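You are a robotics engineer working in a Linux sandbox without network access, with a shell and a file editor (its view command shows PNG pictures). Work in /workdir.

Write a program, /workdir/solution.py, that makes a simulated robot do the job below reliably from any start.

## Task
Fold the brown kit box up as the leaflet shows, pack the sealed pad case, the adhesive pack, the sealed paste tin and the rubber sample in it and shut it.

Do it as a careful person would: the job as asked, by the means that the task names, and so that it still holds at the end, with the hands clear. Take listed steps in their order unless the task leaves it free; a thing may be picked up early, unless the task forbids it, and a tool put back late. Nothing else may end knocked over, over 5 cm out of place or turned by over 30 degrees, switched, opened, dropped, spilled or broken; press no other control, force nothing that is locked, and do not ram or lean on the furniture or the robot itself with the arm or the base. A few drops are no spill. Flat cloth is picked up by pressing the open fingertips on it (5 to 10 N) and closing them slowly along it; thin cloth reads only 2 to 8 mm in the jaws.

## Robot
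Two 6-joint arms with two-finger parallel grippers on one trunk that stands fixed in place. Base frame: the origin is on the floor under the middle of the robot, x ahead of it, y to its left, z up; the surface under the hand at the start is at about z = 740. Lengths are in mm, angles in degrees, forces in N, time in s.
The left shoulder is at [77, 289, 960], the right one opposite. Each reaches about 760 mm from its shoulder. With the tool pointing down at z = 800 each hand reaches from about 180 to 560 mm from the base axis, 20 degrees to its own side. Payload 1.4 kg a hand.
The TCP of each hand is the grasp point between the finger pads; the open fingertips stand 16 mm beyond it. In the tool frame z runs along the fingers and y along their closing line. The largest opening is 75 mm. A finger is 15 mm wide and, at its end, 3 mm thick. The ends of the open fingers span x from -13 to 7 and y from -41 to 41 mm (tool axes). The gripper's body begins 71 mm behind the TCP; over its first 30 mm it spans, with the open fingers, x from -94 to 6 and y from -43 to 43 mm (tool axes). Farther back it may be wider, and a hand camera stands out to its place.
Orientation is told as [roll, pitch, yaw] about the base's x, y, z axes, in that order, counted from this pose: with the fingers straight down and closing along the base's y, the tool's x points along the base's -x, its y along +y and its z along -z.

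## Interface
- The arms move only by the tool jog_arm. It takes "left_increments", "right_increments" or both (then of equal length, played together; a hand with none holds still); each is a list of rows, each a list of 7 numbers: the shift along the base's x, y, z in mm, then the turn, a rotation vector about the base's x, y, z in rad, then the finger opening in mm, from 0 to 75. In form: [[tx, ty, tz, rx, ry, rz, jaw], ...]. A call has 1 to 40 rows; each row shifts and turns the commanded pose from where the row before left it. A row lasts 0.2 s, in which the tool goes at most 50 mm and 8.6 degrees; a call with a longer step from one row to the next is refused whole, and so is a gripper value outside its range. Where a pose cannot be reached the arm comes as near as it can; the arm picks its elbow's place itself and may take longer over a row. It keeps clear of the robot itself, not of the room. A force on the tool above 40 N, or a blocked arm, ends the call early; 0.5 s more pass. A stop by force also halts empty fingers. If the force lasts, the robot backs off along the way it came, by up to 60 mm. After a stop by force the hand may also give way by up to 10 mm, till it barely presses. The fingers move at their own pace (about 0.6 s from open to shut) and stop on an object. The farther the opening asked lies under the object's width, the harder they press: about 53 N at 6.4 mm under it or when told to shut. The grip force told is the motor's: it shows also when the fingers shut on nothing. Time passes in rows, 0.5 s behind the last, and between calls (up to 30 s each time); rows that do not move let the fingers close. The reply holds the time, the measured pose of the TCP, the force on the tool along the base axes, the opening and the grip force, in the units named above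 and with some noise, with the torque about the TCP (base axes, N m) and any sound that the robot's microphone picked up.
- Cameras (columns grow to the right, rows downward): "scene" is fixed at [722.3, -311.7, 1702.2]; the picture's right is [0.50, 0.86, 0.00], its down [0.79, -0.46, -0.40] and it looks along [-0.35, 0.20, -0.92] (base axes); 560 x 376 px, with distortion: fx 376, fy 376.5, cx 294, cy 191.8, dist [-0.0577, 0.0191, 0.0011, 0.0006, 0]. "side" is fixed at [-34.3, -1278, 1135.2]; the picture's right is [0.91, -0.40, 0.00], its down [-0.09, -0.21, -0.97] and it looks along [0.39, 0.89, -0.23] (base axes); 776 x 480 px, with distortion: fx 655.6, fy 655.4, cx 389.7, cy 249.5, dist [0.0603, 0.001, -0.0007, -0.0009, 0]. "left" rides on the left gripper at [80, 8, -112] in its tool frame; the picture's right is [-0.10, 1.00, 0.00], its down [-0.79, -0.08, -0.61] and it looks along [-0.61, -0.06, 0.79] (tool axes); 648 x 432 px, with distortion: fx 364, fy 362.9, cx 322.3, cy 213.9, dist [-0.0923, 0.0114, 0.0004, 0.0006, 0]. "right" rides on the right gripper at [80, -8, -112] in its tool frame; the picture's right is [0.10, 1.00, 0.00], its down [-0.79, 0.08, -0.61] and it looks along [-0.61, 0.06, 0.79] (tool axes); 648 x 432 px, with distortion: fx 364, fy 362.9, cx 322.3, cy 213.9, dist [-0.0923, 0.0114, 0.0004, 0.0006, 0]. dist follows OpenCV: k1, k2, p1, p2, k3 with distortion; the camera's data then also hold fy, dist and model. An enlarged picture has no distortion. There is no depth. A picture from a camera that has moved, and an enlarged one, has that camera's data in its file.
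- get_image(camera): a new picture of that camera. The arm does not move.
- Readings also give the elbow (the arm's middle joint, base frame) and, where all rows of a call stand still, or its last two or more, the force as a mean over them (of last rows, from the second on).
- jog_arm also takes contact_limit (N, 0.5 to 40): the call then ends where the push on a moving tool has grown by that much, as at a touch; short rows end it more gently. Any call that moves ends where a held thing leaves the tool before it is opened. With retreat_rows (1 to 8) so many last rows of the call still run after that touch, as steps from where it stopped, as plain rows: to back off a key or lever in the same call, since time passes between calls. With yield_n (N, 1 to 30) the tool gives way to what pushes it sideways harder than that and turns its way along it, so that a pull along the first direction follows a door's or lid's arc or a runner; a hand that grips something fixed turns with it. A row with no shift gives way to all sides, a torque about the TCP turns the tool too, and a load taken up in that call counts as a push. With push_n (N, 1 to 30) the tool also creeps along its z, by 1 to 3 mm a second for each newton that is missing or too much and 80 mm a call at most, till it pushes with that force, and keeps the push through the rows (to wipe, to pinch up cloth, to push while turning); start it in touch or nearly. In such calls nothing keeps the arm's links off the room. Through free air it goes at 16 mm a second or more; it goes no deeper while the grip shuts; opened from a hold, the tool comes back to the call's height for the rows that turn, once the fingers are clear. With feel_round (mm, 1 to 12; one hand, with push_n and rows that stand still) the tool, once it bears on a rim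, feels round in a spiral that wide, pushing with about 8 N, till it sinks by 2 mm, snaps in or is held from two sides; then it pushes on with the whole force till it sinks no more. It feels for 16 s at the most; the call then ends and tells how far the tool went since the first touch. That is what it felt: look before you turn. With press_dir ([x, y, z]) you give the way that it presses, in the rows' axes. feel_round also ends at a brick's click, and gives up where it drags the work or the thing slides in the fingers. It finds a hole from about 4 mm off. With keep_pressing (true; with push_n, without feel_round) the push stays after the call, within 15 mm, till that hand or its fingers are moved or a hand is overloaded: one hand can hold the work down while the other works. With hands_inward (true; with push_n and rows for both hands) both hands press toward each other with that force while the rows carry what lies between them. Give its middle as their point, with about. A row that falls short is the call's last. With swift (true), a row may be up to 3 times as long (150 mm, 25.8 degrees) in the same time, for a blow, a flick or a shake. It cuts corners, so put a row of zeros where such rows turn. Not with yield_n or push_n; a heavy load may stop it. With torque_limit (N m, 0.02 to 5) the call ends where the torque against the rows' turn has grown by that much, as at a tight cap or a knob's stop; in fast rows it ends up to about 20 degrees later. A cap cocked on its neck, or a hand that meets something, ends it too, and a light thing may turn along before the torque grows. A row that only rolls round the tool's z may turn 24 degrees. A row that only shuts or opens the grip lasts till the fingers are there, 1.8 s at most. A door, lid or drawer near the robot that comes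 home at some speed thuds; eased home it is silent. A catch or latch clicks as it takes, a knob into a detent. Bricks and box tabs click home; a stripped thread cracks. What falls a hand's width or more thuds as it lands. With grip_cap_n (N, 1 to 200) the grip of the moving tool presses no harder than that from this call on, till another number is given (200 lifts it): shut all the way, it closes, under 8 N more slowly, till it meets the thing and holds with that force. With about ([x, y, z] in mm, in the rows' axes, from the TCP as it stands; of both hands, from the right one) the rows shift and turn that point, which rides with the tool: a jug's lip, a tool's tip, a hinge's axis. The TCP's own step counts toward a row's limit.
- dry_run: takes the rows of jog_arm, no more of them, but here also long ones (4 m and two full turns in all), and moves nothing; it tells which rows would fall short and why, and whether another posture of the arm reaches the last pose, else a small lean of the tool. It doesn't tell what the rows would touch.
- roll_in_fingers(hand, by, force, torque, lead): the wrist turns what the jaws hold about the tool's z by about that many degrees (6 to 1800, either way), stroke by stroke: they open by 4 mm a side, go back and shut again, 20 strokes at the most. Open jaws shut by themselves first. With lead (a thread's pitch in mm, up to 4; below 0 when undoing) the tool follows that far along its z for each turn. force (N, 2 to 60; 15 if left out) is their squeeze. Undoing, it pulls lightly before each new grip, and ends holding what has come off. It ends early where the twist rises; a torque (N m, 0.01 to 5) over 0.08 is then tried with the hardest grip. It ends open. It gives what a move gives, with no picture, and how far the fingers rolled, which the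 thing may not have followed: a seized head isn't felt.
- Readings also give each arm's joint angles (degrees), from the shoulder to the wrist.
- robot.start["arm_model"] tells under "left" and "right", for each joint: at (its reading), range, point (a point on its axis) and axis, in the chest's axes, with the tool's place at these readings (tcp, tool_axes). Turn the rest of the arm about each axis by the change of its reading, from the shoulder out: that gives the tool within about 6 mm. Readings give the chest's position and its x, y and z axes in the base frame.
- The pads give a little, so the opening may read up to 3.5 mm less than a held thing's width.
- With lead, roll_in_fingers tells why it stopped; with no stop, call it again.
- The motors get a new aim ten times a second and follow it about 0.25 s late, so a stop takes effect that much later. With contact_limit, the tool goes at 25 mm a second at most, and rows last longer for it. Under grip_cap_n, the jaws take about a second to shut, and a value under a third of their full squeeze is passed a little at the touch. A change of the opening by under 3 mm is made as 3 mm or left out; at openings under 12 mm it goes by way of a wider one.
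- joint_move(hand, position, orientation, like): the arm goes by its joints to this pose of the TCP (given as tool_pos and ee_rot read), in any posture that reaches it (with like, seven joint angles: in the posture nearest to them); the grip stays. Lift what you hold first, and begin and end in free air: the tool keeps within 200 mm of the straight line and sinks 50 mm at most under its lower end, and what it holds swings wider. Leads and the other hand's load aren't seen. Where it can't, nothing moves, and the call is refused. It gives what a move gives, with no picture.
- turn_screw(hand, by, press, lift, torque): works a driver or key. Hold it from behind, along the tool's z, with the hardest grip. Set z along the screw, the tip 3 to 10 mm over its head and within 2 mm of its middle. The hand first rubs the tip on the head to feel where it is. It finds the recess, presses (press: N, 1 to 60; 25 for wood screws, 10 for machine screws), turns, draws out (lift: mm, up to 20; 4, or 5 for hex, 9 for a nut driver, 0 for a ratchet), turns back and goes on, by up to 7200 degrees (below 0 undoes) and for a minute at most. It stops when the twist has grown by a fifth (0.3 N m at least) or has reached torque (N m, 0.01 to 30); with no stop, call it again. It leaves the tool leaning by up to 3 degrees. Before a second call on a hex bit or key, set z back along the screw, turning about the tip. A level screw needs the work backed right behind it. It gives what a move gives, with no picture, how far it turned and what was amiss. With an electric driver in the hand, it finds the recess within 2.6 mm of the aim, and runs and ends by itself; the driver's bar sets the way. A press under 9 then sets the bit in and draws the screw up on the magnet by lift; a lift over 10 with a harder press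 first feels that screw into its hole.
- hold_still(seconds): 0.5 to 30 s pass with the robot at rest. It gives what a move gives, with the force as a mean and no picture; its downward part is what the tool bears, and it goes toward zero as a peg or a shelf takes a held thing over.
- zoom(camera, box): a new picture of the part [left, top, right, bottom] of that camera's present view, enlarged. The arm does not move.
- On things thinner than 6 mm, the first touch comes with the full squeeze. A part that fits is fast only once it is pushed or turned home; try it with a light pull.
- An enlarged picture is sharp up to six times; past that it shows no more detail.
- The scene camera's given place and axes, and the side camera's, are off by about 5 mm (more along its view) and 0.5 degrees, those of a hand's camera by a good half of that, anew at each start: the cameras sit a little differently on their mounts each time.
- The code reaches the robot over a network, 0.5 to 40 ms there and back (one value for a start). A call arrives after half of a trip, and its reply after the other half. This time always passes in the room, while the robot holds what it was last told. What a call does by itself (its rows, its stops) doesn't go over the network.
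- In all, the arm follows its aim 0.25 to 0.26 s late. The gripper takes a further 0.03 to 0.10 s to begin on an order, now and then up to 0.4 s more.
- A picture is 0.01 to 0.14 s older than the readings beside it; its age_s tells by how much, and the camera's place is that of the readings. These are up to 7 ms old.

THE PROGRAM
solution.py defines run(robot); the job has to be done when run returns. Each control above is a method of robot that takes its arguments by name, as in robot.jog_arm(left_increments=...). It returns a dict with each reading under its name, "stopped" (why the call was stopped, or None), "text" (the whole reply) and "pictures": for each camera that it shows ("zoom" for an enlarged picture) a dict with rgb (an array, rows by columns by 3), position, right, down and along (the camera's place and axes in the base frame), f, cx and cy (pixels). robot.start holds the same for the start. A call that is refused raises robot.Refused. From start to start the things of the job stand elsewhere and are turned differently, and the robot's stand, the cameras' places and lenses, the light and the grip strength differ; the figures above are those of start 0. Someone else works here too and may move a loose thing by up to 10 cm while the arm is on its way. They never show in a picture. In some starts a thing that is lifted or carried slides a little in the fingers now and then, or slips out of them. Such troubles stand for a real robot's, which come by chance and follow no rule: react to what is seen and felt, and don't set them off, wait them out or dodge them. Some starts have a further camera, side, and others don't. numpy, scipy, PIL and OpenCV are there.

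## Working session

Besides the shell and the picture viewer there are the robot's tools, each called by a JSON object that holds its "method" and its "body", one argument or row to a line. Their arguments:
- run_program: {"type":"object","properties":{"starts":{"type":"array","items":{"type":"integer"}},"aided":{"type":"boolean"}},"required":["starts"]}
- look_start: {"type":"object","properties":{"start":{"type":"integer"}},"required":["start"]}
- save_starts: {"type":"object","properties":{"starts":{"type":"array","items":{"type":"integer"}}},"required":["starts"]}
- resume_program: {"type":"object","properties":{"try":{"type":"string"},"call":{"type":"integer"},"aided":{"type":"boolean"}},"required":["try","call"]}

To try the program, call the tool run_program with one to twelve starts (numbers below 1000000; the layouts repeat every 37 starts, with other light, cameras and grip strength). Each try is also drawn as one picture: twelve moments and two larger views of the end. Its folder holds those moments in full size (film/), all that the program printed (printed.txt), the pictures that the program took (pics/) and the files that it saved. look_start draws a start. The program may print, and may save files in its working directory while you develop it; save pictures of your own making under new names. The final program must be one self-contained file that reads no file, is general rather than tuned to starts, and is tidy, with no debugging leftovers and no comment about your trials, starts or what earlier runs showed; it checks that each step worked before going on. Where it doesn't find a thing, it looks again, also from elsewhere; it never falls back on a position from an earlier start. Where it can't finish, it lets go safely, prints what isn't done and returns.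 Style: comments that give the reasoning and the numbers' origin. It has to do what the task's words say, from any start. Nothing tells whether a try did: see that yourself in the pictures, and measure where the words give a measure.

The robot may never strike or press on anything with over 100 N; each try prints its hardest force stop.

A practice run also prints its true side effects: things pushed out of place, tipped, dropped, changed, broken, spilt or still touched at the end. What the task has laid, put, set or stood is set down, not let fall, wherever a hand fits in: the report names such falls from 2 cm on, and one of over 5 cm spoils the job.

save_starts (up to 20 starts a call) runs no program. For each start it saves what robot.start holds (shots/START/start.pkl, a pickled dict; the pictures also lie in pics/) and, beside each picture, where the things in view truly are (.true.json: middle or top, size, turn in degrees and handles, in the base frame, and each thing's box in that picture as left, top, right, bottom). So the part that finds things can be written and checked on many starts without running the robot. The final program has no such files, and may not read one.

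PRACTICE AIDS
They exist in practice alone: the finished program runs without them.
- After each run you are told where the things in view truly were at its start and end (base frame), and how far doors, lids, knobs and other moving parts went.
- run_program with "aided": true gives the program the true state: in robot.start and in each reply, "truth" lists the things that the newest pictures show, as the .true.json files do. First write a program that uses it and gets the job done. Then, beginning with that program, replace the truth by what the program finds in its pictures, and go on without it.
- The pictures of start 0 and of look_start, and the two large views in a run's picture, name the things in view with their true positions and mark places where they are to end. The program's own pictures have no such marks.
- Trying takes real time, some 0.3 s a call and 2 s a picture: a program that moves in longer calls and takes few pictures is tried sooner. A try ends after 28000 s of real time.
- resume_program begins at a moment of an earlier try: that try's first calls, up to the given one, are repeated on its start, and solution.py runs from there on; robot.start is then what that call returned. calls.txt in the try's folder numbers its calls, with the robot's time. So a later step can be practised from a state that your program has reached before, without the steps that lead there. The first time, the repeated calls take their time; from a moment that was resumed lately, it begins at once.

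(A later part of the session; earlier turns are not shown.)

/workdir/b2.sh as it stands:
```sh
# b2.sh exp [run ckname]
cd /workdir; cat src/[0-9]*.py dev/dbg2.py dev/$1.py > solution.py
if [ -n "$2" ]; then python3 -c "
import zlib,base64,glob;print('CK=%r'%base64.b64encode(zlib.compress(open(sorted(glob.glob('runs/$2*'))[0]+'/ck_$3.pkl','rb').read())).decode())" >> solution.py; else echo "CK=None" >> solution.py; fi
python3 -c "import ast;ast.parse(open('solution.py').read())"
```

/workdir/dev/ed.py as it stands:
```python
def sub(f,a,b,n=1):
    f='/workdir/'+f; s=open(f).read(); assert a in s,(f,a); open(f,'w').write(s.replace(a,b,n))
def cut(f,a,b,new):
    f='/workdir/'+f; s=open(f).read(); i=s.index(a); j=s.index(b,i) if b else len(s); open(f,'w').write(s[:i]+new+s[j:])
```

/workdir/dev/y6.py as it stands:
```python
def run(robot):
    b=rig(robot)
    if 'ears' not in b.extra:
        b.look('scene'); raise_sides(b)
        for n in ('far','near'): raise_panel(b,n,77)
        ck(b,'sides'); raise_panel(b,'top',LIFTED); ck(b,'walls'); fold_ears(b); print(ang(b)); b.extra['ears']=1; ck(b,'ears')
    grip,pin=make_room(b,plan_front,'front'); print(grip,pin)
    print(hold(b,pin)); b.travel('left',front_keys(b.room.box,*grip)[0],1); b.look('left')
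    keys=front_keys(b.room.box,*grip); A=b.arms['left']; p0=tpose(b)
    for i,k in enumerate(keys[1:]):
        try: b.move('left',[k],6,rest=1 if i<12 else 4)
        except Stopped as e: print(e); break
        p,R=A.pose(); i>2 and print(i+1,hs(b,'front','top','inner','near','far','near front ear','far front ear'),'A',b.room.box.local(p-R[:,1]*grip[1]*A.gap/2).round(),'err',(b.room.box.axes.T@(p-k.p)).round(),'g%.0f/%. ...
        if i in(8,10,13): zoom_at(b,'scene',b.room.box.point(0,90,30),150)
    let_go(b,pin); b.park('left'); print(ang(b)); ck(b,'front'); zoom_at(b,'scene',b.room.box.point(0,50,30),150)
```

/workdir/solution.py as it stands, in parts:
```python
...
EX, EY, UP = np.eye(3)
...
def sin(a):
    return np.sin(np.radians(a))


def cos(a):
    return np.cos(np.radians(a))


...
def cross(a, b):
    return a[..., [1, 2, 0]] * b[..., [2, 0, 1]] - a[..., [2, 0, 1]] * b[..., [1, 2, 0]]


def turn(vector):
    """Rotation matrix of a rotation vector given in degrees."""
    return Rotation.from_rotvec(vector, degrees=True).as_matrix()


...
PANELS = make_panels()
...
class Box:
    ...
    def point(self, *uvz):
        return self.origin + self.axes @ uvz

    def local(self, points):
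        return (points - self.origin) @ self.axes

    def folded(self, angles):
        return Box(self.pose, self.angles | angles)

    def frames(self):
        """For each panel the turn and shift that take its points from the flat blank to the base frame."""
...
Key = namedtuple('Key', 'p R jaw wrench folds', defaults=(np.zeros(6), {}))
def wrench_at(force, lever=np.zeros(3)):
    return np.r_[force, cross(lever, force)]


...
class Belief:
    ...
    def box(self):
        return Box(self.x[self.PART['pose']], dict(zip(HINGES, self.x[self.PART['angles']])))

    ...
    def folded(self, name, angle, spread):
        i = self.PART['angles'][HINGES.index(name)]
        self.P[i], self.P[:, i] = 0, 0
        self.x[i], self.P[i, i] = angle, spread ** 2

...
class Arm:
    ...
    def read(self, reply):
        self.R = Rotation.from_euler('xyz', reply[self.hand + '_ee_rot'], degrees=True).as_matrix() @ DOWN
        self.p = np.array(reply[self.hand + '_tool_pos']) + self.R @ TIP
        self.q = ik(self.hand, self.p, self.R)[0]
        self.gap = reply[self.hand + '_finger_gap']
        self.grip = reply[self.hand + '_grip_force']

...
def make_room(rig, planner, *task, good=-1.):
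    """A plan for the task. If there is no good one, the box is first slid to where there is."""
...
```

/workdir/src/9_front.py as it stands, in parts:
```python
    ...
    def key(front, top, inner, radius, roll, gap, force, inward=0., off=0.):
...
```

```bash
cd /workdir; cat src/9_front.py; cat src/3_plan.py
```

```text
# ---------------------------------------------------------------- the front wall, with two hands

def hold_keys(box, *grip):
    """Shut on a side wall, keeping it upright and pressing it on the bench."""
    keys = wall_keys(box, *grip)
    origin, axis = box.crease(grip[0])
    keys[-1] = keys[-1]._replace(R=turn(-2 * axis) @ keys[-1].R)
    return keys + [keys[-1]._replace(wrench=wrench_at(-12 * UP, box.crease(grip[0])[0] - keys[-1].p), folds={grip[0]: 90})]


def plan_hold(room, box, floor, work, touch):
    """The best way for the right hand to hold the box while the left one goes through `work`."""
    def margin_of(grip, need):
        keys = hold_keys(box, *grip)
        margin = room.margin('right', keys, [grip[0]], need, room.parked('left'), box)
        if margin < need:
            return margin
        return min(margin, room.margin('left', work, touch, need, room.arms['right'].shape(keys[-1]), box))

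    return best([(abs(grip[1]) / 25 + abs(grip[3]) / 10, grip)
                 for grip in product(('near', 'far'), (0, 30, -30), (1, -1), (0, 20, -20, 35, -35))], margin_of, floor)


def hold(rig, grip):
    if not arrive(rig, 'right', hold_keys(rig.room.box, *grip)[0]):
        return False
    keys = hold_keys(rig.room.box, *grip)
    rig.move('right', keys[1:2])
    rig.move('right', keys[2:4], 4, rest=3)
    rig.move('right', keys[4:])
    rig.belief.folded(grip[0], 89, 2)
    rig.belief.moved(3)
    return 1 < rig.arms['right'].gap < 5


def let_go(rig, grip):
    keys = hold_keys(rig.room.box, *grip)
    rig.move('right', [rig.arms['right'].key()._replace(wrench=np.zeros(6))])
    rig.move('right', keys[1:2], 6, rest=1)
    rig.move('right', keys[:1])


def front_keys(box, along, flip, lean, tilt):
    """The inner fingertip goes under the lifted edge of the inner wall and carries it round. The front wall
    has the longer lever and rises first. Then the other finger comes behind it, and the two roll the inner
    wall over the ears and squeeze it home."""
    u, v = box.axes[:, 0], box.axes[:, 1]
    start = box.angles['top'] + box.angles['inner']

    def key(front, top, inner, radius, roll, gap, force, inward=0., off=0.):
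        folds = {'front': front, 'top': top, 'inner': inner}
        R, t = box.folded(folds).frames()['inner']
        tip = t + R @ [along, PANELS['inner'].pivot[1] + radius, -off]
        turned = turn(-roll * u) @ turn(lean * v)
        y, z = turned @ v, -turned @ UP
        return Key(tip + gap / 2 * y, np.stack([flip * cross(y, z), flip * y, z], 1), gap,
                   wrench_at(force * R[:, 2], -gap / 2 * y) + wrench_at(-inward * v, gap / 2 * y), folds)

    def level(ahead, height, push=0.):
        first = key(0, start, 0, 0, tilt, 0, 0)
        return first._replace(p=box.point(along, 139.5 + 57.2 * cos(start) + ahead, height), wrench=wrench_at(-push * v))

    under = -57.2 * sin(start) * sin(tilt) / cos(tilt)
    keys = [level(45, 65), level(8, 20), level(under + 8, 3), level(under - 6, 4, 2.5)]
    #                               front top inner radius roll gap force inward off
    keys += [key(*row) for row in ((8, start + 12, 6, 37, tilt, 0, 3, 1.5, 5), (30, start + 12, 6, 37, tilt, 12, 2.5, 1, 2),
                                   (55, start + 12, 6, 37, tilt, 45, 2, 0, 2), (85, start + 14, 6, 37, tilt, 64, 2, 0, 1),
                                   (89, 50, 8, 37, min(tilt, 35), 62, 5), (89, 80, 10, 37, 28, 53, 7),
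                                   (89, 95, 25, 36, 8, 41, 10, 4), (89, 97, 55, 34, 0, 27, 9, 13), (89, 85, 90, 30, 0, 13, 9, 15))]
    shut = keys[-1]._replace(jaw=0, wrench=wrench_at(-3 * v - 3 * UP))
    free = Key(shut.p, shut.R, 40, folds=shut.folds)
    return keys + [shut, shut._replace(wrench=wrench_at(-3 * v - 15 * UP)), shut, free, free._replace(p=free.p + 60 * UP)]


def plan_front(room, box, floor, name):
    touch = 'front', 'top', 'inner', 'near front ear', 'far front ear'

    def margin_of(grip, need):
        return room.margin('left', front_keys(box, *grip), touch, need, room.parked('right'), box)

    grip, score = best([(abs(grip[0]) / 20 + abs(grip[2]) / 8 + (42 - grip[3]) / 6, grip)
                        for grip in product((0, -30), (1, -1), (0, -15, -30), (42, 30))], margin_of, floor)
    if grip is None:
        return None, floor
    pin, other = plan_hold(room, box, floor, front_keys(box, *grip), touch)
    return pin and (grip, pin), min(score, other)


# ---------------------------------------------------------------- room for the arms

# A key pose of a hand: tip, tool axes, finger opening, and the force and moment that it exerts.
# `folds` names the creases that this move changes, with their angles at this key.
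Key = namedtuple('Key', 'p R jaw wrench folds', defaults=(np.zeros(6), {}))


def wrench_at(force, lever=np.zeros(3)):
    return np.r_[force, cross(lever, force)]


def finger_balls():
    """A finger is a flat wedge: straight on the camera's side, sloping at 45 degrees on the other."""
    balls = []
    for depth in (1.3, 6, 11, 16, 22, 28, 35, 43, 52, 64):
        r = np.interp(depth, [0, 28, 52, 64], [2.5, 7.5, 18, 24]) / 2
        back = np.interp(depth, [0, 28, 52, 64], [-7, -33, -57, -88]) + 1.4 * r
        balls += [(x, r, -depth, r) for x in np.linspace(back, 6 - r, int((6 - r - back) / max(1.6 * r, 7)) + 2)]
    return np.array(balls)


FINGER = finger_balls()
FINGERS = 2 * len(FINGER)
PALM = np.array([(x, y, -91, 14) for x in (-6, -31, -56, -81) for y in (-31, 0, 31)]
                + [(-44, 0, z, 30) for z in (-121, -151, -182, -196)]
                + [(82, 0, -131, 22), (50, 0, -134, 10), (20, 0, -134, 10)])
RADII = np.r_[FINGER[:, 3], FINGER[:, 3], PALM[:, 3], 34, 34, 34, 36, 36, np.full(8, 36)]


def arm_balls(hand, q, jaw):
    """Centres of the balls that fill the fingers, the hand and the forearm; and the joints' points."""
    p, R, P, A = fk(hand, q)
    finger = FINGER[:, :3] + jaw[:, None, None] / 2 * EY
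    own = np.concatenate([finger, finger * [1, -1, 1], np.broadcast_to(PALM[:, :3], (len(q), len(PALM), 3))], 1)
    links = [P[:, 4] - 30 * A[:, 4], P[:, 4] - 58 * A[:, 4], (P[:, 4] + P[:, 3]) / 2 - 45 * A[:, 4],
             P[:, 3] - 12 * A[:, 3], P[:, 3] + 12 * A[:, 3]]
    links += [P[:, 3] + (P[:, 2] - P[:, 3]) * t for t in np.linspace(.12, 1, 8)]
    return np.concatenate([p[:, None] + own @ np.swapaxes(R, 1, 2), np.stack(links, 1)], 1), P


# The robot's own guard is coarser than that: it keeps the two wrists' joints 150 mm apart, and the
# arms 42 mm ahead of the platform under the trunk (both found with dry_run).
GUARD_RADII = np.r_[72, 72, np.full(6, 53), 50]


def guard_balls(balls, P):
    fore = [P[:, 3] + (P[:, 2] - P[:, 3]) * t for t in np.linspace(.2, 1, 6)]
    return np.stack([P[:, 4], P[:, 3], *fore, balls[:, FINGERS + 16]], 1)


def platform_gap(balls):
    out = np.stack([balls[..., 0] - 192, np.abs(balls[..., 1]) - 424, np.abs(balls[..., 2] - 825) - 45], -1)
    return norm(np.maximum(out, 0)) + np.minimum(out.max(-1), 0) - RADII


def between(keys, step, step_turn, step_force=np.inf):
    """The keys with poses put in between, as one Key of arrays. The first key is left out."""
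    p, R, jaw, wrench = (np.array([key[i] for key in keys], float) for i in range(4))
    spin = turn_of(R[1:] @ np.swapaxes(R[:-1], 1, 2))
    counts = np.ceil(np.max([norm(np.diff(p, axis=0)) / step, norm(spin) / step_turn,
                             norm(np.diff(wrench[:, :3], axis=0)) / step_force], 0) + 1e-6).astype(int)
    i = np.repeat(np.arange(len(counts)), counts)
    t = np.concatenate([np.arange(1, n + 1) / n for n in counts])

    def blend(values):
        return (values[i].T * (1 - t) + values[i + 1].T * t).T

    names = {name for key in keys for name in key.folds}
    folds = {name: blend(np.array([key.folds.get(name, np.nan) for key in keys])) for name in names}
    return Key(blend(p), turn(spin[i] * t[:, None]) @ R[i], blend(jaw), blend(wrench), folds)


# The x of the bench's front edge and of the leaflet's foot, and the y beyond which the tube rack stands.
Bench = namedtuple('Bench', 'edge back right')


class Room:
    """What is known of the bench, and how well a move fits in it."""

    def __init__(self, arms):
        self.arms = arms
        self.box = self.bench = None
        self.things = {}
        self.why = {}

    def parked(self, hand):
        return self.arms[hand].shape(PARK[hand])

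    def clutter_gap(self, balls):
        """The leaflet leans back from its foot; it is 330 mm tall and ends 580 mm to the left of the
        rack, which is 135 mm tall."""
        x, y, z = np.moveaxis(balls - TABLE * UP, -1, 0)
        leaflet = np.max([(self.bench.back - x) * cos(12) + z * sin(12), z - 330, y - self.bench.right - 580], 0)
        rack = np.maximum(y - self.bench.right, z - 135)
        gap = np.minimum(leaflet, rack)
        for thing in self.things.values():
            gap = np.minimum(gap, thing.distance(balls))
        return gap - RADII

    def margin(self, hand, keys, touch=(), need=-np.inf, other=None, box=None):
        """The least room (mm; a joint's degree counts as 2) along the keys. The fingers may touch the
        panels named. The check stops as soon as the room is under `need`."""
        arm, path = self.arms[hand], between([keys[0], *keys], 15, 12)
        q, slack = link_angles(hand, path.p, path.R, arm.cal)
        aim = q + give(hand, q + arm.cal[:6], path.wrench)
        return self.margin_of_joints(hand, q, aim, path, touch, need, other, box, slack)

    def margin_of_joints(self, hand, q, aim, path, touch=(), need=-np.inf, other=None, box=None, slack=np.inf):
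        arm, box = self.arms[hand], box or self.box
        both = np.concatenate([q, aim])
        why = self.why = {'reach': np.min(slack) - 4, 'joints': 2 * np.minimum(both - Q_LOW, Q_HIGH - both).min() - 5}
        if min(why.values()) < need:
            return min(why.values())
        aimed, P = arm_balls(hand, aim, path.jaw)
        why['platform'] = platform_gap(aimed).min()
        why['strain'] = 112 - norm(fk(hand, aim)[0] - fk(hand, q)[0]).max()    # more counts as a blocked arm
        balls = arm.placed(arm_balls(hand, q + arm.cal[:6], path.jaw)[0])
        height = balls[..., 2] - RADII - TABLE
        why['table'] = height[:, FINGERS:].min() - 6
        why['clutter'] = self.clutter_gap(balls).min()
        if min(why.values()) < need:
            return min(why.values())
        other_balls, other_guard = other or self.arms[OTHER[hand]].shape()
        why['guard'] = (norm(guard_balls(aimed, P)[:, :, None] - other_guard) - GUARD_RADII[:, None] - GUARD_RADII).min()
        near = norm(other_balls - balls.mean((0, 1))) < norm(balls - balls.mean((0, 1))).max() + 100
        if near.any():
            why['arm'] = (norm(balls[:, ::2, None] - other_balls[near]) - RADII[::2, None] - RADII[near]).min() - 10
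        folds = {name: np.where(np.isnan(a), box.angles[name], a) for name, a in path.folds.items()}
        for name, distance in box.folded(folds).distances(balls).items():
            gap = distance - RADII
            why[name] = gap[:, FINGERS:].min() - 4 if name in touch else min(gap[:, FINGERS:].min() - 4, 2 * gap.min() - 4)
        return min(why.values())

    def places(self):
        """Poses to which the box could be slid: well on the bench, clear of leaflet and rack, and as far
        to the left as the things there allow, or part of that way."""
        frames = Box([0, 0, 0], self.box.angles).frames()
        rims = np.concatenate([MARK_PLACE[MARK_PANEL == i] @ R.T + t for i, (R, t) in enumerate(frames.values())])
        things = np.concatenate([thing.rim() for thing in self.things.values()] + [np.full((1, 3), 1e4)])
        for yaw in (0, -12, 10):
            rim = rims @ turn(yaw * UP).T
            apart = (things[:, None] - rim[rim[:, 1] > 0]).reshape(-1, 3)
            nearest = self.bench.edge + 50 + max(0, -220 * sin(yaw))
            for x in np.arange(self.bench.back - 10 - rim[:, 0].max(), max(nearest, 320), -20):
                left = min(apart[np.abs(apart[:, 0] - x) < 10, 1].min(initial=np.inf) - 5, self.bench.right + 500)
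                right = self.bench.right - 10 - rim[:, 1].min()
                yield from (np.array([x, y, yaw]) for y in np.arange(left, right, -50))


def best(options, margin_of, floor=-np.inf, enough=8.):
    """Of (cost, choice) the choice with most room less its cost, and that score, if it is over `floor`.
    Room beyond `enough` is no gain; the model is a little stout, so 4 mm less than none will do."""
    chosen, score = None, floor
    for cost, choice in sorted(options, key=lambda option: option[0]):
        if enough - cost <= score:
            break
        margin = margin_of(choice, max(min(score + cost, (score + cost) / 4), -4))
        if margin > -4 and min(margin, 4 * margin, enough) - cost > score:
            chosen, score = choice, min(margin, 4 * margin, enough) - cost
    return chosen, score
```

```bash
cd /workdir; cat src/2_box.py src/5_ctl.py dev/dbg2.py
```

```text
# ---------------------------------------------------------------- the box
# Box frame: origin on the table under the floor's middle, u across the blank (away from the robot),
# v along it toward the front wall. The outline was measured in pictures of the flat blank.

Panel = namedtuple('Panel', 'parent pivot axis outline')
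CARD = 3.


def make_panels():
    def both(half):
        return half + [(-u, v) for u, v in half[::-1]]

    panels = {
        'floor': (None, (0, 0), (1, 0), both([(91.5, -86.5), (91.5, 86.5)])),
        'front': ('floor', (0, 86.5), (1, 0), both([(92.7, 86.5), (92.7, 139.5)])),
        'top': ('front', (0, 139.5), (1, 0), both([(88.9, 139.5), (88.5, 146.3)])),
        'inner': ('top', (0, 146.3), (1, 0),
                  both([(88.5, 146.3), (85.7, 196.7), (67.5, 196.7), (65.7, 199.5), (35, 199.5), (33.2, 196.7)])),
        'back': ('floor', (0, -86.5), (-1, 0), both([(91.7, -139.8), (91.7, -86.5)])),
        'lid': ('back', (0, -139.8), (-1, 0), both([(88, -302.8), (88, -139.8)])),
        'flap': ('lid', (0, -302.8), (-1, 0), both([(70.6, -347.8), (82.2, -302.8)])),
    }
    wall = [(91.5, -83.5), (144.3, -83.5), (144.3, 83.5), (91.5, 83.5)]
    ear = [(94.8, 83.3), (142.5, 83.3), (142.5, 122.7), (132.4, 142.7), (94.8, 142.7)]
    wing = [(88, -296.3), (131.8, -279), (131.8, -195.5), (123.5, -178), (114.3, -163.5), (105, -154),
            (96, -147.5), (88, -146.5)]
    for name, s in (('near', -1), ('far', 1)):
        def mirrored(outline, t=1):
            return [(s * u, t * v) for u, v in outline][::s * t]

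        panels[name] = ('floor', (s * 91.5, 0), (0, -s), mirrored(wall))
        panels[name + ' front ear'] = (name, (s * 118.6, 83.3), (1, 0), mirrored(ear))
        panels[name + ' back ear'] = (name, (s * 118.6, -83.3), (-1, 0), mirrored(ear, -1))
        panels[name + ' wing'] = ('lid', (s * 87, -237), (0, -s), mirrored(wing))
    return {name: Panel(parent, np.array([*pivot, CARD / 2]), np.array([*axis, 0.]), np.array(outline, float))
            for name, (parent, pivot, axis, outline) in panels.items()}


PANELS = make_panels()
HINGES = list(PANELS)[1:]
SLOTS = [np.array([(s * 32, 77.4), (s * 32, 82), (s * 68.7, 82), (s * 68.7, 77.4)][::s]) for s in (1, -1)]


def half_planes(outline):
    hull = cv2.convexHull(outline.astype(np.float32))[:, 0].astype(float)
    edge = np.roll(hull, -1, 0) - hull
    normal = np.c_[edge[:, 1], -edge[:, 0]] / norm(edge)[:, None]
    return normal, dot(normal, hull)


BOUNDS = {name: half_planes(panel.outline) for name, panel in PANELS.items()}


class Box:
    """Where the box is (x, y, yaw) and how far each crease is folded."""

    def __init__(self, pose, angles=None):
        self.pose = np.array(pose, float)
        self.angles = dict.fromkeys(HINGES, 0.) | (angles or {})
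        self.origin = np.array([*self.pose[:2], TABLE])
        self.axes = turn(self.pose[2] * UP)

    def point(self, *uvz):
        return self.origin + self.axes @ uvz

    def local(self, points):
        return (points - self.origin) @ self.axes

    def folded(self, angles):
        return Box(self.pose, self.angles | angles)

    def frames(self):
        """For each panel the turn and shift that take its points from the flat blank to the base frame."""
        frames = {'floor': (self.axes, self.origin)}
        for name in HINGES:
            parent, pivot, axis, _ = PANELS[name]
            Rp, tp = frames[parent]
            R = Rp @ turn(np.asarray(self.angles[name], float)[..., None] * axis)
            frames[name] = R, tp + Rp @ pivot - R @ pivot
        return frames

    def crease(self, name):
        """Middle of a crease, and its axis."""
        parent, pivot, axis, _ = PANELS[name]
        R, t = self.frames()[parent]
        return t + R @ pivot, R @ axis

    def distances(self, points):
        """For each panel, how far the points (poses x points x 3) are from it, at least."""
        out = {}
        for name, (R, t) in self.frames().items():
            flat = (points - t[..., None, :]) @ R
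            normal, offset = BOUNDS[name]
            beside = (flat[..., :2] @ normal.T - offset).max(-1)
            above = np.abs(flat[..., 2] - CARD / 2) - CARD / 2
            out[name] = np.hypot(np.maximum(beside, 0), np.maximum(above, 0))
        return out


# ---------------------------------------------------------------- driving the arms

class Arm:
    """Aims the joints beyond their goal by just what friction and the wanted force take away."""

    def __init__(self, hand, reply):
        self.hand = hand
        self.cal = np.zeros(18)
        self.jaw = 75.
        self.read(reply)
        self.restart()

    def read(self, reply):
        self.R = Rotation.from_euler('xyz', reply[self.hand + '_ee_rot'], degrees=True).as_matrix() @ DOWN
        self.p = np.array(reply[self.hand + '_tool_pos']) + self.R @ TIP
        self.q = ik(self.hand, self.p, self.R)[0]
        self.gap = reply[self.hand + '_finger_gap']
        self.grip = reply[self.hand + '_grip_force']

    def restart(self):
        """After a stop the robot's command is where the hand stands."""
        self.sent = self.p, self.R
        self.aim, self.goal, self.drag, self.wrench = self.q, self.q, np.zeros(6), np.zeros(6)

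    def links(self):
        return self.q + sag(self.hand, self.q) + play(self.aim - self.q)

    def pose(self):
        return true_pose(self.hand, self.links(), self.cal)

    def key(self):
        return Key(*true_pose(self.hand, self.goal + sag(self.hand, self.goal), self.cal), self.jaw, self.wrench)

    def placed(self, points):
        foot = shoulder(self.hand) - 40 * UP
        return foot + (points - foot) @ turn(self.cal[15:]).T + self.cal[12:15]

    def shape(self, key=None):
        """The arm's balls and the guard's, as it stands or at a key."""
        q, aim, jaw = self.goal, self.aim, self.jaw
        if key is not None:
            q, jaw = link_angles(self.hand, key.p, key.R, self.cal)[0], key.jaw
            aim = q + give(self.hand, q + self.cal[:6], key.wrench)
        jaw = np.array([jaw])
        return (self.placed(arm_balls(self.hand, (q + self.cal[:6])[None], jaw)[0][0]),
                guard_balls(*arm_balls(self.hand, aim[None], jaw))[0])

    def rows_to(self, aim, jaw):
        p, R = fk(self.hand, aim)[:2]
        shift = (p - R @ TIP) - (self.sent[0] - self.sent[1] @ TIP)
        spin = turn_of(R @ self.sent[1].T)
        count = int(max(norm(shift) / 49, norm(spin) / 8.5)) + 1
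        self.sent, self.aim, self.jaw = (p, R), aim, float(jaw)
        return [[*(shift / count).tolist(), *np.radians(spin / count).tolist(), self.jaw]] * count

    def rows(self, links, jaws, wrenches):
        rows = []
        for q, extra, jaw in zip(links - sag(self.hand, links), give(self.hand, links + self.cal[:6], wrenches), jaws):
            self.drag = np.clip(self.drag + 8 * (q - self.goal), -DRAG_DOWN - LASH, DRAG_UP + LASH)
            self.goal = q
            rows += self.rows_to(q + self.drag + extra, jaw)
        self.wrench = wrenches[-1]
        return rows

    def force(self):
        """The force that the tip exerts, from the joints' lag; friction makes it unsure by some 3 N."""
        weight = 1 / np.array([.45, 1.8, 1.3, .14, .14, .14]) * STIFF
        per_newton = give(self.hand, np.tile(self.q, (3, 1)), np.eye(6)[:3])
        return np.linalg.lstsq((per_newton * weight).T, (self.aim - self.q) * weight, rcond=None)[0]


PARK = {hand: Key(np.array([270, 350. * SIDE[hand], 930]), tool(0), 75) for hand in HANDS}


class Stopped(Trouble):
    """The robot ended a move early."""


class Rig:
    def __init__(self, robot):
        self.robot = robot
        self.reply = robot.start
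        self.arms = {hand: Arm(hand, robot.start) for hand in HANDS}
        self.room = Room(self.arms)
        self.belief = Belief()
        self.clicks = 0

    def take(self, reply):
        self.reply = reply
        for arm in self.arms.values():
            arm.read(reply)
        for name, value in reply.items():
            if name != 'text' and isinstance(value, str) and 'click' in value:
                self.clicks += 1

    def send(self, hand, rows, rest=0, **settings):
        arm = self.arms[hand]
        rows = rows + [[0.] * 6 + [arm.jaw]] * rest
        for i in range(0, len(rows), 40):
            self.take(self.robot.jog_arm(**{hand + '_increments': rows[i:i + 40]}, **settings))
            short = [f'{name}: {value}' for name, value in self.reply.items() if 'reach' in name]
            if self.reply['stopped'] or short:
                arm.jaw = rows[i:i + 40][-1][6]
                arm.restart()
                raise Stopped(f"{hand} hand: {self.reply['stopped'] or short[0]}")

    def move(self, hand, keys, step=12., rest=0, **settings):
        """Straight through the keys, `step` mm a row."""
        arm = self.arms[hand]
        path = between([arm.key(), *keys], step, min(6., step / 2), 4)
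        links = link_angles(hand, path.p, path.R, arm.cal)[0]
        self.send(hand, arm.rows(links, path.jaw, path.wrench), rest, **settings)

    def wait(self, seconds):
        self.take(self.robot.hold_still(seconds=seconds))

    def settle(self, hand, tolerance=.8):
        """Nudges the joints that friction has left short of their goal."""
        arm = self.arms[hand]
        for _ in range(4):
            if norm(arm.pose()[0] - arm.key().p) < tolerance:
                return
            lag = arm.aim - arm.q
            error = arm.goal - arm.q - play(lag)
            drag = np.where(error > 0, DRAG_UP, -DRAG_DOWN)
            # A joint that already pulls the right way needs only the rest added; any other has to
            # cross its friction first.
            aim = np.where(lag * np.sign(error) > .6 * np.abs(drag), arm.aim + error, arm.goal + .85 * drag)
            aim = np.where(np.abs(error) > .06, aim, arm.aim)
            arm.drag = aim - arm.goal
            self.send(hand, arm.rows_to(aim, arm.jaw), 1)

    def route(self, hand, key):
        """A way through free air: up as far as needed, across by the joints, and down."""
        arm, best = self.arms[hand], (-np.inf, None)
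        ends = [arm.key(), key]
        first, last = arm.goal + sag(hand, arm.goal), link_angles(hand, key.p, key.R, arm.cal)[0]
        at_ends = np.array([first, last])
        at_ends = self.room.margin_of_joints(hand, at_ends, at_ends, Key(None, None, np.array([arm.jaw, key.jaw])))
        ways = product((0, 50, 120, 220), (0, 50, 120, 220), (0, 70), (0, 70))
        for *lifts, inward, ahead in sorted(ways, key=sum):
            vias = []
            for end, lift in zip(ends, lifts):
                toward = (shoulder(hand) - end.p) * [1, 1, 0]
                p = end.p + lift * UP + (inward * toward / norm(toward) + ahead * EX) * min(lift / 120, 1)
                vias.append(link_angles(hand, p, end.R, arm.cal)[0].clip(Q_LOW + 6, Q_HIGH - 6) if lift else None)
            corners = [q for q in (first, *vias, last) if q is not None]
            links = []
            for a, b in zip(corners, corners[1:]):
                (p0, p1), (R0, R1) = fk(hand, np.array([a, b]))[:2]
                count = int(max(norm(p1 - p0) / 35, norm(turn_of(R1 @ R0.T)) / 7, np.abs(b - a).max() / 7)) + 1
                links += list(np.linspace(a, b, count + 1)[1:])
            links = np.array(links)
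            jaws = np.interp(np.linspace(0, 1, len(links) + 1)[1:], [.3, .7], [arm.jaw, key.jaw])
            fine = np.concatenate([(links + np.r_[[first], links[:-1]]) / 2, links])
            margin = self.room.margin_of_joints(hand, fine, fine, Key(None, None, np.r_[jaws, jaws]), need=best[0])
            # The hand cuts corners at this speed, so 20 mm is wanted, but no more than the ends have.
            if margin > best[0] + .5:
                best = margin, (links, jaws)
            if margin > min(20, at_ends - 1):
                break
        return best[0] - min(at_ends, 0), best[1]

    def travel(self, hand, key, rest=0):
        margin, (links, jaws) = self.route(hand, key)
        if margin < -3:
            raise Trouble(f'no free way for the {hand} hand')
        self.send(hand, self.arms[hand].rows(links, jaws, np.zeros((len(links), 6))), rest, grip_cap_n=200)

    def park(self, hand):
        if norm(self.arms[hand].key().p - PARK[hand].p) > 30:
            self.travel(hand, PARK[hand])

    def escape(self, hand, jaw=75):
        """After a move that went wrong: opens and draws back, from wherever the hand stands."""
        for _ in range(3):
            p, R = self.arms[hand].key()[:2]
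            try:
                self.move(hand, [Key(p, R, jaw)], rest=2, grip_cap_n=200)
                self.move(hand, [Key(p + (TABLE + 95 - p[2]).clip(10) * (UP - R[:, 2]) / (1 - R[2, 2]), R, jaw)])
                return
            except Stopped:
                continue

    def picture(self, camera, data=None):
        """A new picture, with both arms blanked out of it."""
        picture = Picture(camera, data or self.robot.get_image(camera=camera)['pictures'][camera])
        if camera in HANDS:    # the camera's place tells where the arm has come to rest
            arm, (place, axes) = self.arms[camera], MOUNT[camera]
            arm.R = picture.axes @ axes.T
            arm.p = picture.position - arm.R @ place
            arm.q = ik(camera, arm.p, arm.R)[0]
            picture.links = arm.links()
        eye, axes = self.belief.camera(picture)
        for hand, arm in self.arms.items():
            balls = arm.placed(arm_balls(hand, (arm.links() + arm.cal[:6])[None], np.array([arm.gap]))[0][0])
            picture.hide(balls, RADII + (4 if hand == camera else 8), eye, axes)
        return picture

    def believe(self):
        self.room.box = self.belief.box()
        for hand, arm in self.arms.items():
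            arm.cal = self.belief.x[Belief.PART[hand]]

    def look(self, camera, picture=None):
        """Brings the belief up to date with a new picture. Returns the fit, or None if the box is not seen."""
        picture = picture or self.picture(camera)
        belief, second = deepcopy(self.belief), deepcopy(self.belief)
        fit = belief.update(picture)
        astray = (fit.sought >= 8) & (fit.found < .55 * fit.sought)
        if astray.any() or fit.share < .7:    # an earlier fit may have been wrong, or a crease has crept
            second.moved(12)
            second.loosen('angles', 12. * CARRIES[astray].any(0) * (second.x[Belief.PART['angles']] > 3))
            again = second.update(picture, 12)
            if again.share >= GOOD_FIT and again.score > fit.score + 3:
                belief, fit = second, again
        if fit.share < GOOD_FIT:    # someone may have moved the box
            pictures = [self.picture('scene'), picture]
            belief.search(pictures, 140, 42)
            fit = [belief.update(one) for one in pictures][-1]
        if fit.share < GOOD_FIT:
            return None
        self.belief = belief
        self.believe()
        return fit

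import pickle,base64,time,zlib
np.set_printoptions(precision=1,suppress=True,linewidth=200)
TN={'right side':'near','left side':'far','right front ear':'near front ear','right back ear':'near back ear','left front ear':'far front ear','left back ear':'far back ear',
 'front wall':'front','wall top':'top','inner wall':'inner','back wall':'back','lid':'lid','lid flap':'flap','right lid wing':'near wing','left lid wing':'far wing'}
DBG=dict(trace=None,looks=False)
class Counted:
    def __init__(s,r,n0): s._r=r; s.n=n0; s.start=r.start; s.Refused=r.Refused; s.T={}; s.note(r.start)
    def note(s,rep):
        s.now={t['name']:t for t in rep.get('truth',[])}; s.T.update(s.now); s.t=rep.get('time_s',getattr(s,'t',0))
        for k,v in rep.items():
            if 'sound' in k or 'hear' in k or 'micro' in k: print('   SOUND',k,v,s.t)
    def __getattr__(s,k):
        f=getattr(s._r,k)
        def g(**kw):
            s.n+=1; rep=f(**kw); s.note(rep); return rep
        return g
def hinges(b,now=False): return {TN[n[14:]]:t['now'] for n,t in (b.robot.now if now else b.robot.T).items() if 'now' in t and n[14:] in TN}
def short(n): return ''.join(w[0] for w in n.split()) if ' ' in n else n
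def ang(b,*names):
    d=hinges(b); return ' '.join('%s=%.0f'%(short(n),d[n]) for n in (names or [n for n in HINGES if abs(d.get(n,0))>1.5]) if n in d)
def errs(b):
    d=hinges(b,True); a=b.room.box.angles.get
    return ' '.join('%s:%.0f/%.0f~%.0f'%(short(n),a(n),d[n],b.belief.doubt(n)) for n in d if abs(a(n)-d[n])>3.5 and abs(a(n)-d[n])>1.5*b.belief.doubt(n))
def ck(b,name):
    pickle.dump(dict(n=b.robot.n,a={h:b.arms[h].__dict__ for h in HANDS},T=b.robot.T,x=b.belief.x,P=b.belief.P,bench=tuple(b.room.bench),extra=getattr(b,'extra',{}),things={k:t.__dict__ for k,t in b.room.things.items()}),open('ck_%s.pkl'%name,'wb')); print('CK',name,b.robot.n)
def restore(b,st):
    b.arms={}; b.clicks=0; b.extra=st['extra']
    for h in HANDS: b.arms[h]=Arm.__new__(Arm); b.arms[h].__dict__.update(st['a'][h])
    b.room=Room(b.arms); b.belief=Belief(); b.belief.x,b.belief.P=st['x'],st['P']; b.room.bench=Bench(*st['bench']); b.believe()
    for k,d in st.get('things',{}).items(): b.room.things[k]=Thing.__new__(Thing); b.room.things[k].__dict__.update(d)
def rig(robot):
    st=pickle.loads(zlib.decompress(base64.b64decode(CK))) if CK else None
    r=Counted(robot,st['n'] if st else 0)
    if st is None:
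        b=Rig(r); survey(b); ck(b,'cal'); return b
    b=Rig.__new__(Rig); b.robot=r; b.reply=robot.start; r.T={**st['T'],**r.T}; restore(b,st)
    return b
_send,_update,_look=Rig.send,Belief.update,Rig.look
def _s(b,h,*a,**k):
    try: _send(b,h,*a,**k)
    finally:
        t=DBG['trace'] and DBG['trace'](b)
        if t: print('  ',t)
LOG=[]
def _u(bel,pic,*a,**k):
    x,P=bel.x.copy(),bel.P.copy(); f=_update(bel,pic,*a,**k); LOG.append((pic.camera,pic.links,np.packbits(pic.free>0),x,P.astype(np.float32),bel.x.copy(),DBG.get('n'))); return f
_picture=Rig.picture
def _p(b,*a,**k): p=_picture(b,*a,**k); DBG['n']=(p.position,hinges(b,True)); return p
def _l(b,cam,*a,**k):
    f=_look(b,cam,*a,**k); e=errs(b)
    if DBG['looks'] or f is None or e: print('   look',b.robot.n,cam,'%.2f'%f.share if f else 'FAILED',e)
    if len(LOG)%10==0: dump()
    return f
def dump(): open('looks.pkl','wb').write(zlib.compress(pickle.dumps(LOG)))
Rig.send,Belief.update,Rig.look,Rig.picture=_s,_u,_l,_p
CAMS={}
def zoom_at(b,cam,P,half):
    if cam not in CAMS: CAMS[cam]=b.robot.get_image(camera=cam)['pictures'][cam]
    pic=CAMS[cam]; C=(P-pic['position'])@np.stack([pic['right'],pic['down'],pic['along']],1); u,v=pic['f']*C[:2]/C[2]+[pic['cx'],pic['cy']]; w=half*pic['f']/C[2]; a=pic['rgb'].shape[0]/pic['rgb'].shape[1]
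    return b.robot.zoom(camera=cam,box=[float(u-w),float(v-w*a),float(u+w),float(v+w*a)])['pictures']['zoom']
def state(b,h,name):
    A=b.arms[h]; p,R=A.pose(); o,ax=b.room.box.crease(name); out,up=cross(UP,ax),UP; e=R[:,1]*np.sign(R[:,1]@out); i=p-e*A.gap/2-o
    return 'r%.0f i%.0f,%.0f gap%.1f g%.0f F%.0f a%.0f'%(atan(e@up,e@out),-i@out,i@up+1.5,A.gap,A.grip,-A.force()[2],hinges(b).get(name,np.nan))
def tipzoom(b,h,out,half=22,both=False):
    A=b.arms[h]; R=A.pose()[1]; s=0 if both else np.sign(R[:,1]@out); place,axes=MOUNT[h]; pic=b.robot.start.get('pictures',{}).get(h) or dict(f=364,cx=322,cy=214)
    C=(np.array([0,s*A.gap/2,-4.])-place)@axes; u,v=pic['f']*C[:2]/C[2]+[pic['cx'],pic['cy']]; w=half*pic['f']/C[2]
    b.robot.zoom(camera=h,box=[float(u-w),float(v-w*2/3),float(u+w),float(v+w*2/3)])

MODE=[0]
def tpose(b):
    t=b.robot.T.get('brown kit box'); return np.r_[t['centre'][:2],wrap(t['yaw']+180)] if t and 'yaw' in t else np.zeros(3)
def logged(f,label,what):
    def g(b,*a):
        p0=tpose(b); S=[]; mv=b.move
        def move(h,*x,**k):
            try: mv(h,*x,**k)
            finally: A=b.arms[h]; S.append('%.0f/%.0f/%s'%(A.gap,A.grip,what(b,a,p0)))
        b.move=move
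        try: return f(b,*a)
        finally: del b.move; print(label(*a),'|',*S,'=>',what(b,a,p0),'d',*np.round(tpose(b)-p0).astype(int),'t%.0f'%b.robot.t)
    return g
def hs(b,*n): d=hinges(b); return ','.join('%.0f'%d.get(k,np.nan) for k in n)
pinch=logged(pinch,lambda k,n,g:'%s %s %s'%(k.__name__,short(n),g),lambda b,a,p:hs(b,*(('front','top','inner') if a[1]=='top' else a[1:2])))
shift=logged(shift,lambda g,grip:'shift %s %s'%(g.round(),grip),lambda b,a,p:hs(b,a[1][0]))
fold_ear=logged(fold_ear,lambda n,g:'ear %s %s'%(short(n),g),lambda b,a,p:hs(b,a[0],PANELS[a[0]].parent)+',y%.0f'%(tpose(b)-p)[2])
def truthify(b,*names):
    d=hinges(b)
    for n in names or d: b.belief.folded(n,d[n],1.5)
    b.belief.moved(4); b.believe()
```

```bash
cd /workdir; python3 - <<'E'
from dev.ed import *
cut('src/9_front.py',"    def key(front, top, inner, radius, roll, gap, force, inward=0., off=0.):","def plan_front",'''    def key(front, top, inner, radius, roll, gap, force, outward=0., inward=0., off=0.):
        folds = {'front': front, 'top': top, 'inner': inner}
        R, t = box.folded(folds).frames()['inner']
        tip = t + R @ [along, PANELS['inner'].pivot[1] + radius, -off]
        turned = turn(-roll * u) @ turn(lean * v)
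        y, z = turned @ v, -turned @ UP
        return Key(tip + gap / 2 * y, np.stack([flip * cross(y, z), flip * y, z], 1), gap,
                   wrench_at(R @ [0, outward, force], -gap / 2 * y) + wrench_at(-inward * v, gap / 2 * y), folds)

    def level(ahead, height, push=0.):
        first = key(0, start, 0, 0, tilt, 0, 0)
        return first._replace(p=box.point(along, 139.5 + 57.2 * cos(start) + ahead, height), wrench=wrench_at(-push * v))

    under = -57.2 * sin(start) * sin(tilt) / cos(tilt)
    keys = [level(45, 65), level(8, 20), level(under + 8, 3), level(under - 6, 4, 2.5)]
    #                               front top inner radius roll gap force outward inward off
    keys += [key(*row) for row in ((8, start + 12, 6, 37, tilt, 0, 3, 0, 1.5, 5), (30, start + 14, 6, 35, tilt, 12, 2.5, 0, 1, 2),
                                   (55, start + 18, 5, 24, tilt, 35, 2.5, -1.5, 0, 2), (85, start + 20, 4, 14, 30, 45, 3, -1.5, 0, 1),
                                   (89, 55, 6, 12, 25, 42, 9), (89, 80, 10, 12, 15, 32, 16),
                                   (89, 92, 15, 12, 8, 25, 21, 0, 3), (89, 92, 55, 14, 0, 18, 20, 8, 20), (89, 90, 88, 18, 0, 11, 18, 12, 22))]
    shut = keys[-1]._replace(jaw=0, wrench=wrench_at(-3 * v - 15 * UP))
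    free = Key(shut.p, shut.R, 40, folds=shut.folds)
    return keys + [shut, shut._replace(wrench=wrench_at(-3 * v - 3 * UP)), free, free._replace(p=free.p + 60 * UP)]


''')
sub('dev/y6.py',"rest=1 if i<12 else 4","rest=1 if i<9 else 15 if i==9 else 4")
E
grep -n "def plan_front" src/9_front.py; cat dev/ed.py; sh b2.sh y6 062 ears; python3 -c "import ast;ast.parse(open('solution.py').read())"
```

```text
77:def plan_front(room, box, floor, name):
def sub(f,a,b,n=1):
    f='/workdir/'+f; s=open(f).read(); assert a in s,(f,a); open(f,'w').write(s.replace(a,b,n))
def cut(f,a,b,new):
    f='/workdir/'+f; s=open(f).read(); i=s.index(a); j=s.index(b,i) if b else len(s); open(f,'w').write(s[:i]+new+s[j:])
```

{"method": "resume_program", "body": {
  "try": "062_start33",
  "call": 215,
  "aided": true
}}

```text
start 33: the program crashed; ended at 458 s after 39 calls; force stops 0; side effects: kit box front is still touched; kit box inner is still touched; kit box left side is still touched; picture: runs/063_start33/film.png
truly, at the start (base frame, mm): brown kit box middle [395.0, -208.0, 741.0], turned 160.0 degrees; sealed pad case middle [507.0, 35.0, 749.0], turned 76.0 degrees; brown kit box inside top [395.0, -210.0, 743.0], turned 160.0 degrees; adhesive pack middle [636.0, 83.0, 750.0], turned -141.0 degrees; sealed paste tin middle [348.0, 70.0, 749.0], turned -6.0 degrees; rubber sample middle [280.0, 130.0, 749.0], turned 110.0 degrees; brown kit box right side middle [284.0, -168.0, 741.0], turned to -0.0 degrees (shut 90.0, open 0.0); brown kit box front wall middle [434.0, -102.0, 741.0], turned to -0.0 degrees (shut 90.0, open 0.0); brown kit box right front ear middle [323.0, -62.0, 741.0], turned to -0.0 degrees (shut 90.0, open 0.0); brown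 kit box wall top middle [445.0, -74.0, 741.0], turned to -0.0 degrees (shut 90.0, open 0.0); brown kit box back wall middle [357.0, -315.0, 741.0], turned to -0.0 degrees (shut 90.0, open 0.0); brown kit box inner wall middle [455.0, -46.0, 741.0], turned to -0.0 degrees (shut 90.0, open 0.0); brown kit box right back ear middle [246.0, -273.0, 741.0], turned to 0.0 degrees (shut 90.0, open 0.0); brown kit box left side middle [506.0, -249.0, 741.0], turned to 0.0 degrees (shut 90.0, open 0.0); brown kit box left front ear middle [545.0, -143.0, 741.0], turned to -0.0 degrees (shut 90.0, open 0.0); brown kit box left back ear middle [468.0, -354.0, 741.0], turned to 0.0 degrees (shut 90.0, open 0.0)
truly, at the end (base frame, mm): brown kit box middle [335.0, -208.0, 741.0], turned -179.0 degrees; sealed pad case middle [507.0, 35.0, 749.0], turned 76.0 degrees; brown kit box inside top [335.0, -210.0, 743.0], turned -179.0 degrees; adhesive pack middle [636.0, 83.0, 750.0], turned -141.0 degrees; sealed paste tin middle [348.0, 70.0, 749.0], turned -6.0 degrees; rubber sample middle [280.0, 130.0, 749.0], turned 110.0 degrees; brown kit box left side middle [428.0, -207.0, 768.0], turned to 86.9 degrees (shut 90.0, open 0.0); brown kit box inner wall middle [333.0, -70.0, 774.0], turned to 3.3 degrees (shut 90.0, open 0.0); brown kit box wall top middle [333.0, -69.0, 745.0], turned to 90.3 degrees (shut 90.0, open 0.0); brown kit box front wall middle [333.0, -95.0, 741.0], turned to 0.0 degrees (shut 90.0, open 0.0); brown kit box right front ear middle [266.0, -121.0, 773.0], turned to 79.5 degrees (shut 90.0, open 0.0); brown kit box left back ear middle [400.0, -296.0, 769.0], turned to 79.8 degrees (shut 90.0, open 0.0); brown kit box left front ear middle [398.0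, -118.0, 769.0], turned to 77.3 degrees (shut 90.0, open 0.0); brown kit box right side middle [239.0, -210.0, 768.0], turned to 80.0 degrees (shut 90.0, open 0.0); brown kit box back wall middle [336.0, -321.0, 741.0], turned to 0.0 degrees (shut 90.0, open 0.0); brown kit box right back ear middle [268.0, -301.0, 772.0], turned to 72.9 degrees (shut 90.0, open 0.0)
truly, parts that move: brown kit box right side turns from 90 (shut) to 0 (open) degrees: -0 at the start, -0 to 91.8 on the way, 80 at the end; brown kit box front wall turns from 90 (shut) to 0 (open) degrees: -0 at the start, -0.2 to 25.4 on the way, 0 at the end; brown kit box right front ear turns from 90 (shut) to 0 (open) degrees: -0 at the start, -1.4 to 148.9 on the way, 79.5 at the end; brown kit box wall top turns from 90 (shut) to 0 (open) degrees: -0 at the start, -0 to 106.2 on the way, 90.3 at the end; brown kit box back wall turns from 90 (shut) to 0 (open) degrees: -0 at the start, -0.2 to 0.5 on the way, 0 at the end; brown kit box inner wall turns from 90 (shut) to 0 (open) degrees: -0 at the start, -0 to 14.7 on the way, 3.3 at the end; brown kit box right back ear turns from 90 (shut) to 0 (open) degrees: 0 at the start, -1.4 to 142.7 on the way, 72.9 at the end; brown kit box left side turns from 90 (shut) to 0 (open) degrees: 0 at the start, 0 to 90.4 on the way, 86.9 at the end
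shift [ 339. -201.    0.] ('far', 0, 1, 0) | 75/0/82 2/53/89 2/53/89 75/0/82 75/0/82 => 82 d -42 -4 9 t404
shift [ 339. -201.    0.] ('far', 0, 1, 0) | 75/0/82 2/53/90 2/53/89 75/0/82 75/0/82 => 82 d 2 -4 0 t421
(-30, 1, 0, 42) ('far', 0, -1, 35)
True
4 14,31,6,80,88,80,74 A [-25. 164.  44.] err [  5. -12.   9.] g0/40 [ 1. -3.  1.]
5 24,39,9,80,86,80,76 A [-29. 150.  62.] err [ 1. -1. -3.] g12/0 [ 0. -3.  1.]
6 25,68,12,80,86,80,77 A [-31. 123.  69.] err [-2.  6. -7.] g35/0 [ 0. -3.  1.]
7 11,88,4,80,87,80,77 A [-31.  89.  62.] err [ -1.   9. -10.] g46/1 [ 0. -3.  1.]
8 6,106,7,80,87,80,77 A [-31.  85.  45.] err [ -2.  13. -20.] g43/1 [ 0. -3.  1.]
9 6,69,3,80,87,80,77 A [-40. 110.   4.] err [-10.  42. -51.] g32/0 [ 0. -3.  1.]
10 3,86,2,80,87,80,77 A [-40. 113.   1.] err [-10.  45. -49.] g26/6 [ 0. -3.  1.]
left hand: left hand out of reach, approached as far as the arm can: row 1 (row 1: the arm would meet the other arm; short by 6.0 mm and 1.0 degrees)
Traceback (most recent call last):
  File "solution.py", line 1650, in run
    let_go(b,pin); b.park('left'); print(ang(b)); ck(b,'front'); zoom_at(b,'scene',b.room.box.point(0,50,30),150)
    ~~~~~~^^^^^^^
  File "solution.py", line 1497, in let_go
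    rig.move('right', [rig.arms['right'].key()._replace(wrench=np.zeros(6))])
    ~~~~~~~~^^^^^^^^^^^^^^^^^^^^^^^^^^^^^^^^^^^^^^^^^^^^^^^^^^^^^^^^^^^^^^^^^
  File "solution.py", line 910, in move
    self.send(hand, arm.rows(links, path.jaw, path.wrench), rest, **settings)
    ~~~~~~~~~^^^^^^^^^^^^^^^^^^^^^^^^^^^^^^^^^^^^^^^^^^^^^^^^^^^^^^^^^^^^^^^^
  File "solution.py", line 1586, in _s
    try: _send(b,h,*a,**k)
         ~~~~~^^^^^^^^^^^^
  File "solution.py", line 903, in send
    raise Stopped(f"{hand} hand: {self.reply['stopped'] or short[0]}")
<run_path>.Stopped: right hand: right hand out of reach, approached as far as the arm can: row 1 (row 1: the arm would meet the other arm; short by 9.0 mm and 1.0 degrees)
```

```bash
cd /workdir; python3 - <<'E'
from dev.ed import *
sub('src/9_front.py',"""        y, z = turned @ v, -turned @ UP
        return Key(tip""","""        y, z = turned @ v, -turned @ UP
        gap = (88 - box.local(tip)[1]) / cos(roll) if gap is None else gap
        return Key(tip""")
cut('src/9_front.py',"    keys += [key(*row)","    shut =","""    keys += [key(*row) for row in ((8, start + 12, 6, 37, tilt, 0, 3, 0, 1.5, 5), (30, start + 12, 6, 37, tilt, 12, 2.5, 0, 1, 2),
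                                   (55, start + 12, 6, 37, tilt, 45, 2, 0, 0, 2), (85, start + 14, 6, 37, tilt, 64, 2, 0, 0, 1),
                                   (89, 55, 10, 39, min(tilt, 35), None, 5), (89, 68, 10, 24, min(tilt, 35), None, 7, -4, 5),
                                   (89, 80, 10, 12, 30, None, 12, -5, 6),
                                   (89, 92, 15, 12, 15, None, 20, 0, 3), (89, 92, 55, 14, 0, None, 18, 8, 18), (89, 90, 88, 18, 0, None, 16, 12, 20))]
""")
sub('dev/y6.py',"rest=1 if i<9 else 15 if i==9 else 4","rest=1 if i<7 else 15 if i==10 else 3")
sub('dev/y6.py',"grip,pin=make_room(b,plan_front,'front')","grip,pin=(-30, 1, -15, 42), ('far', 0, 1, 0)")
E
sh b2.sh y6 062 ears; python3 -c "import ast;ast.parse(open('solution.py').read())"
```

```text
(no output)
```

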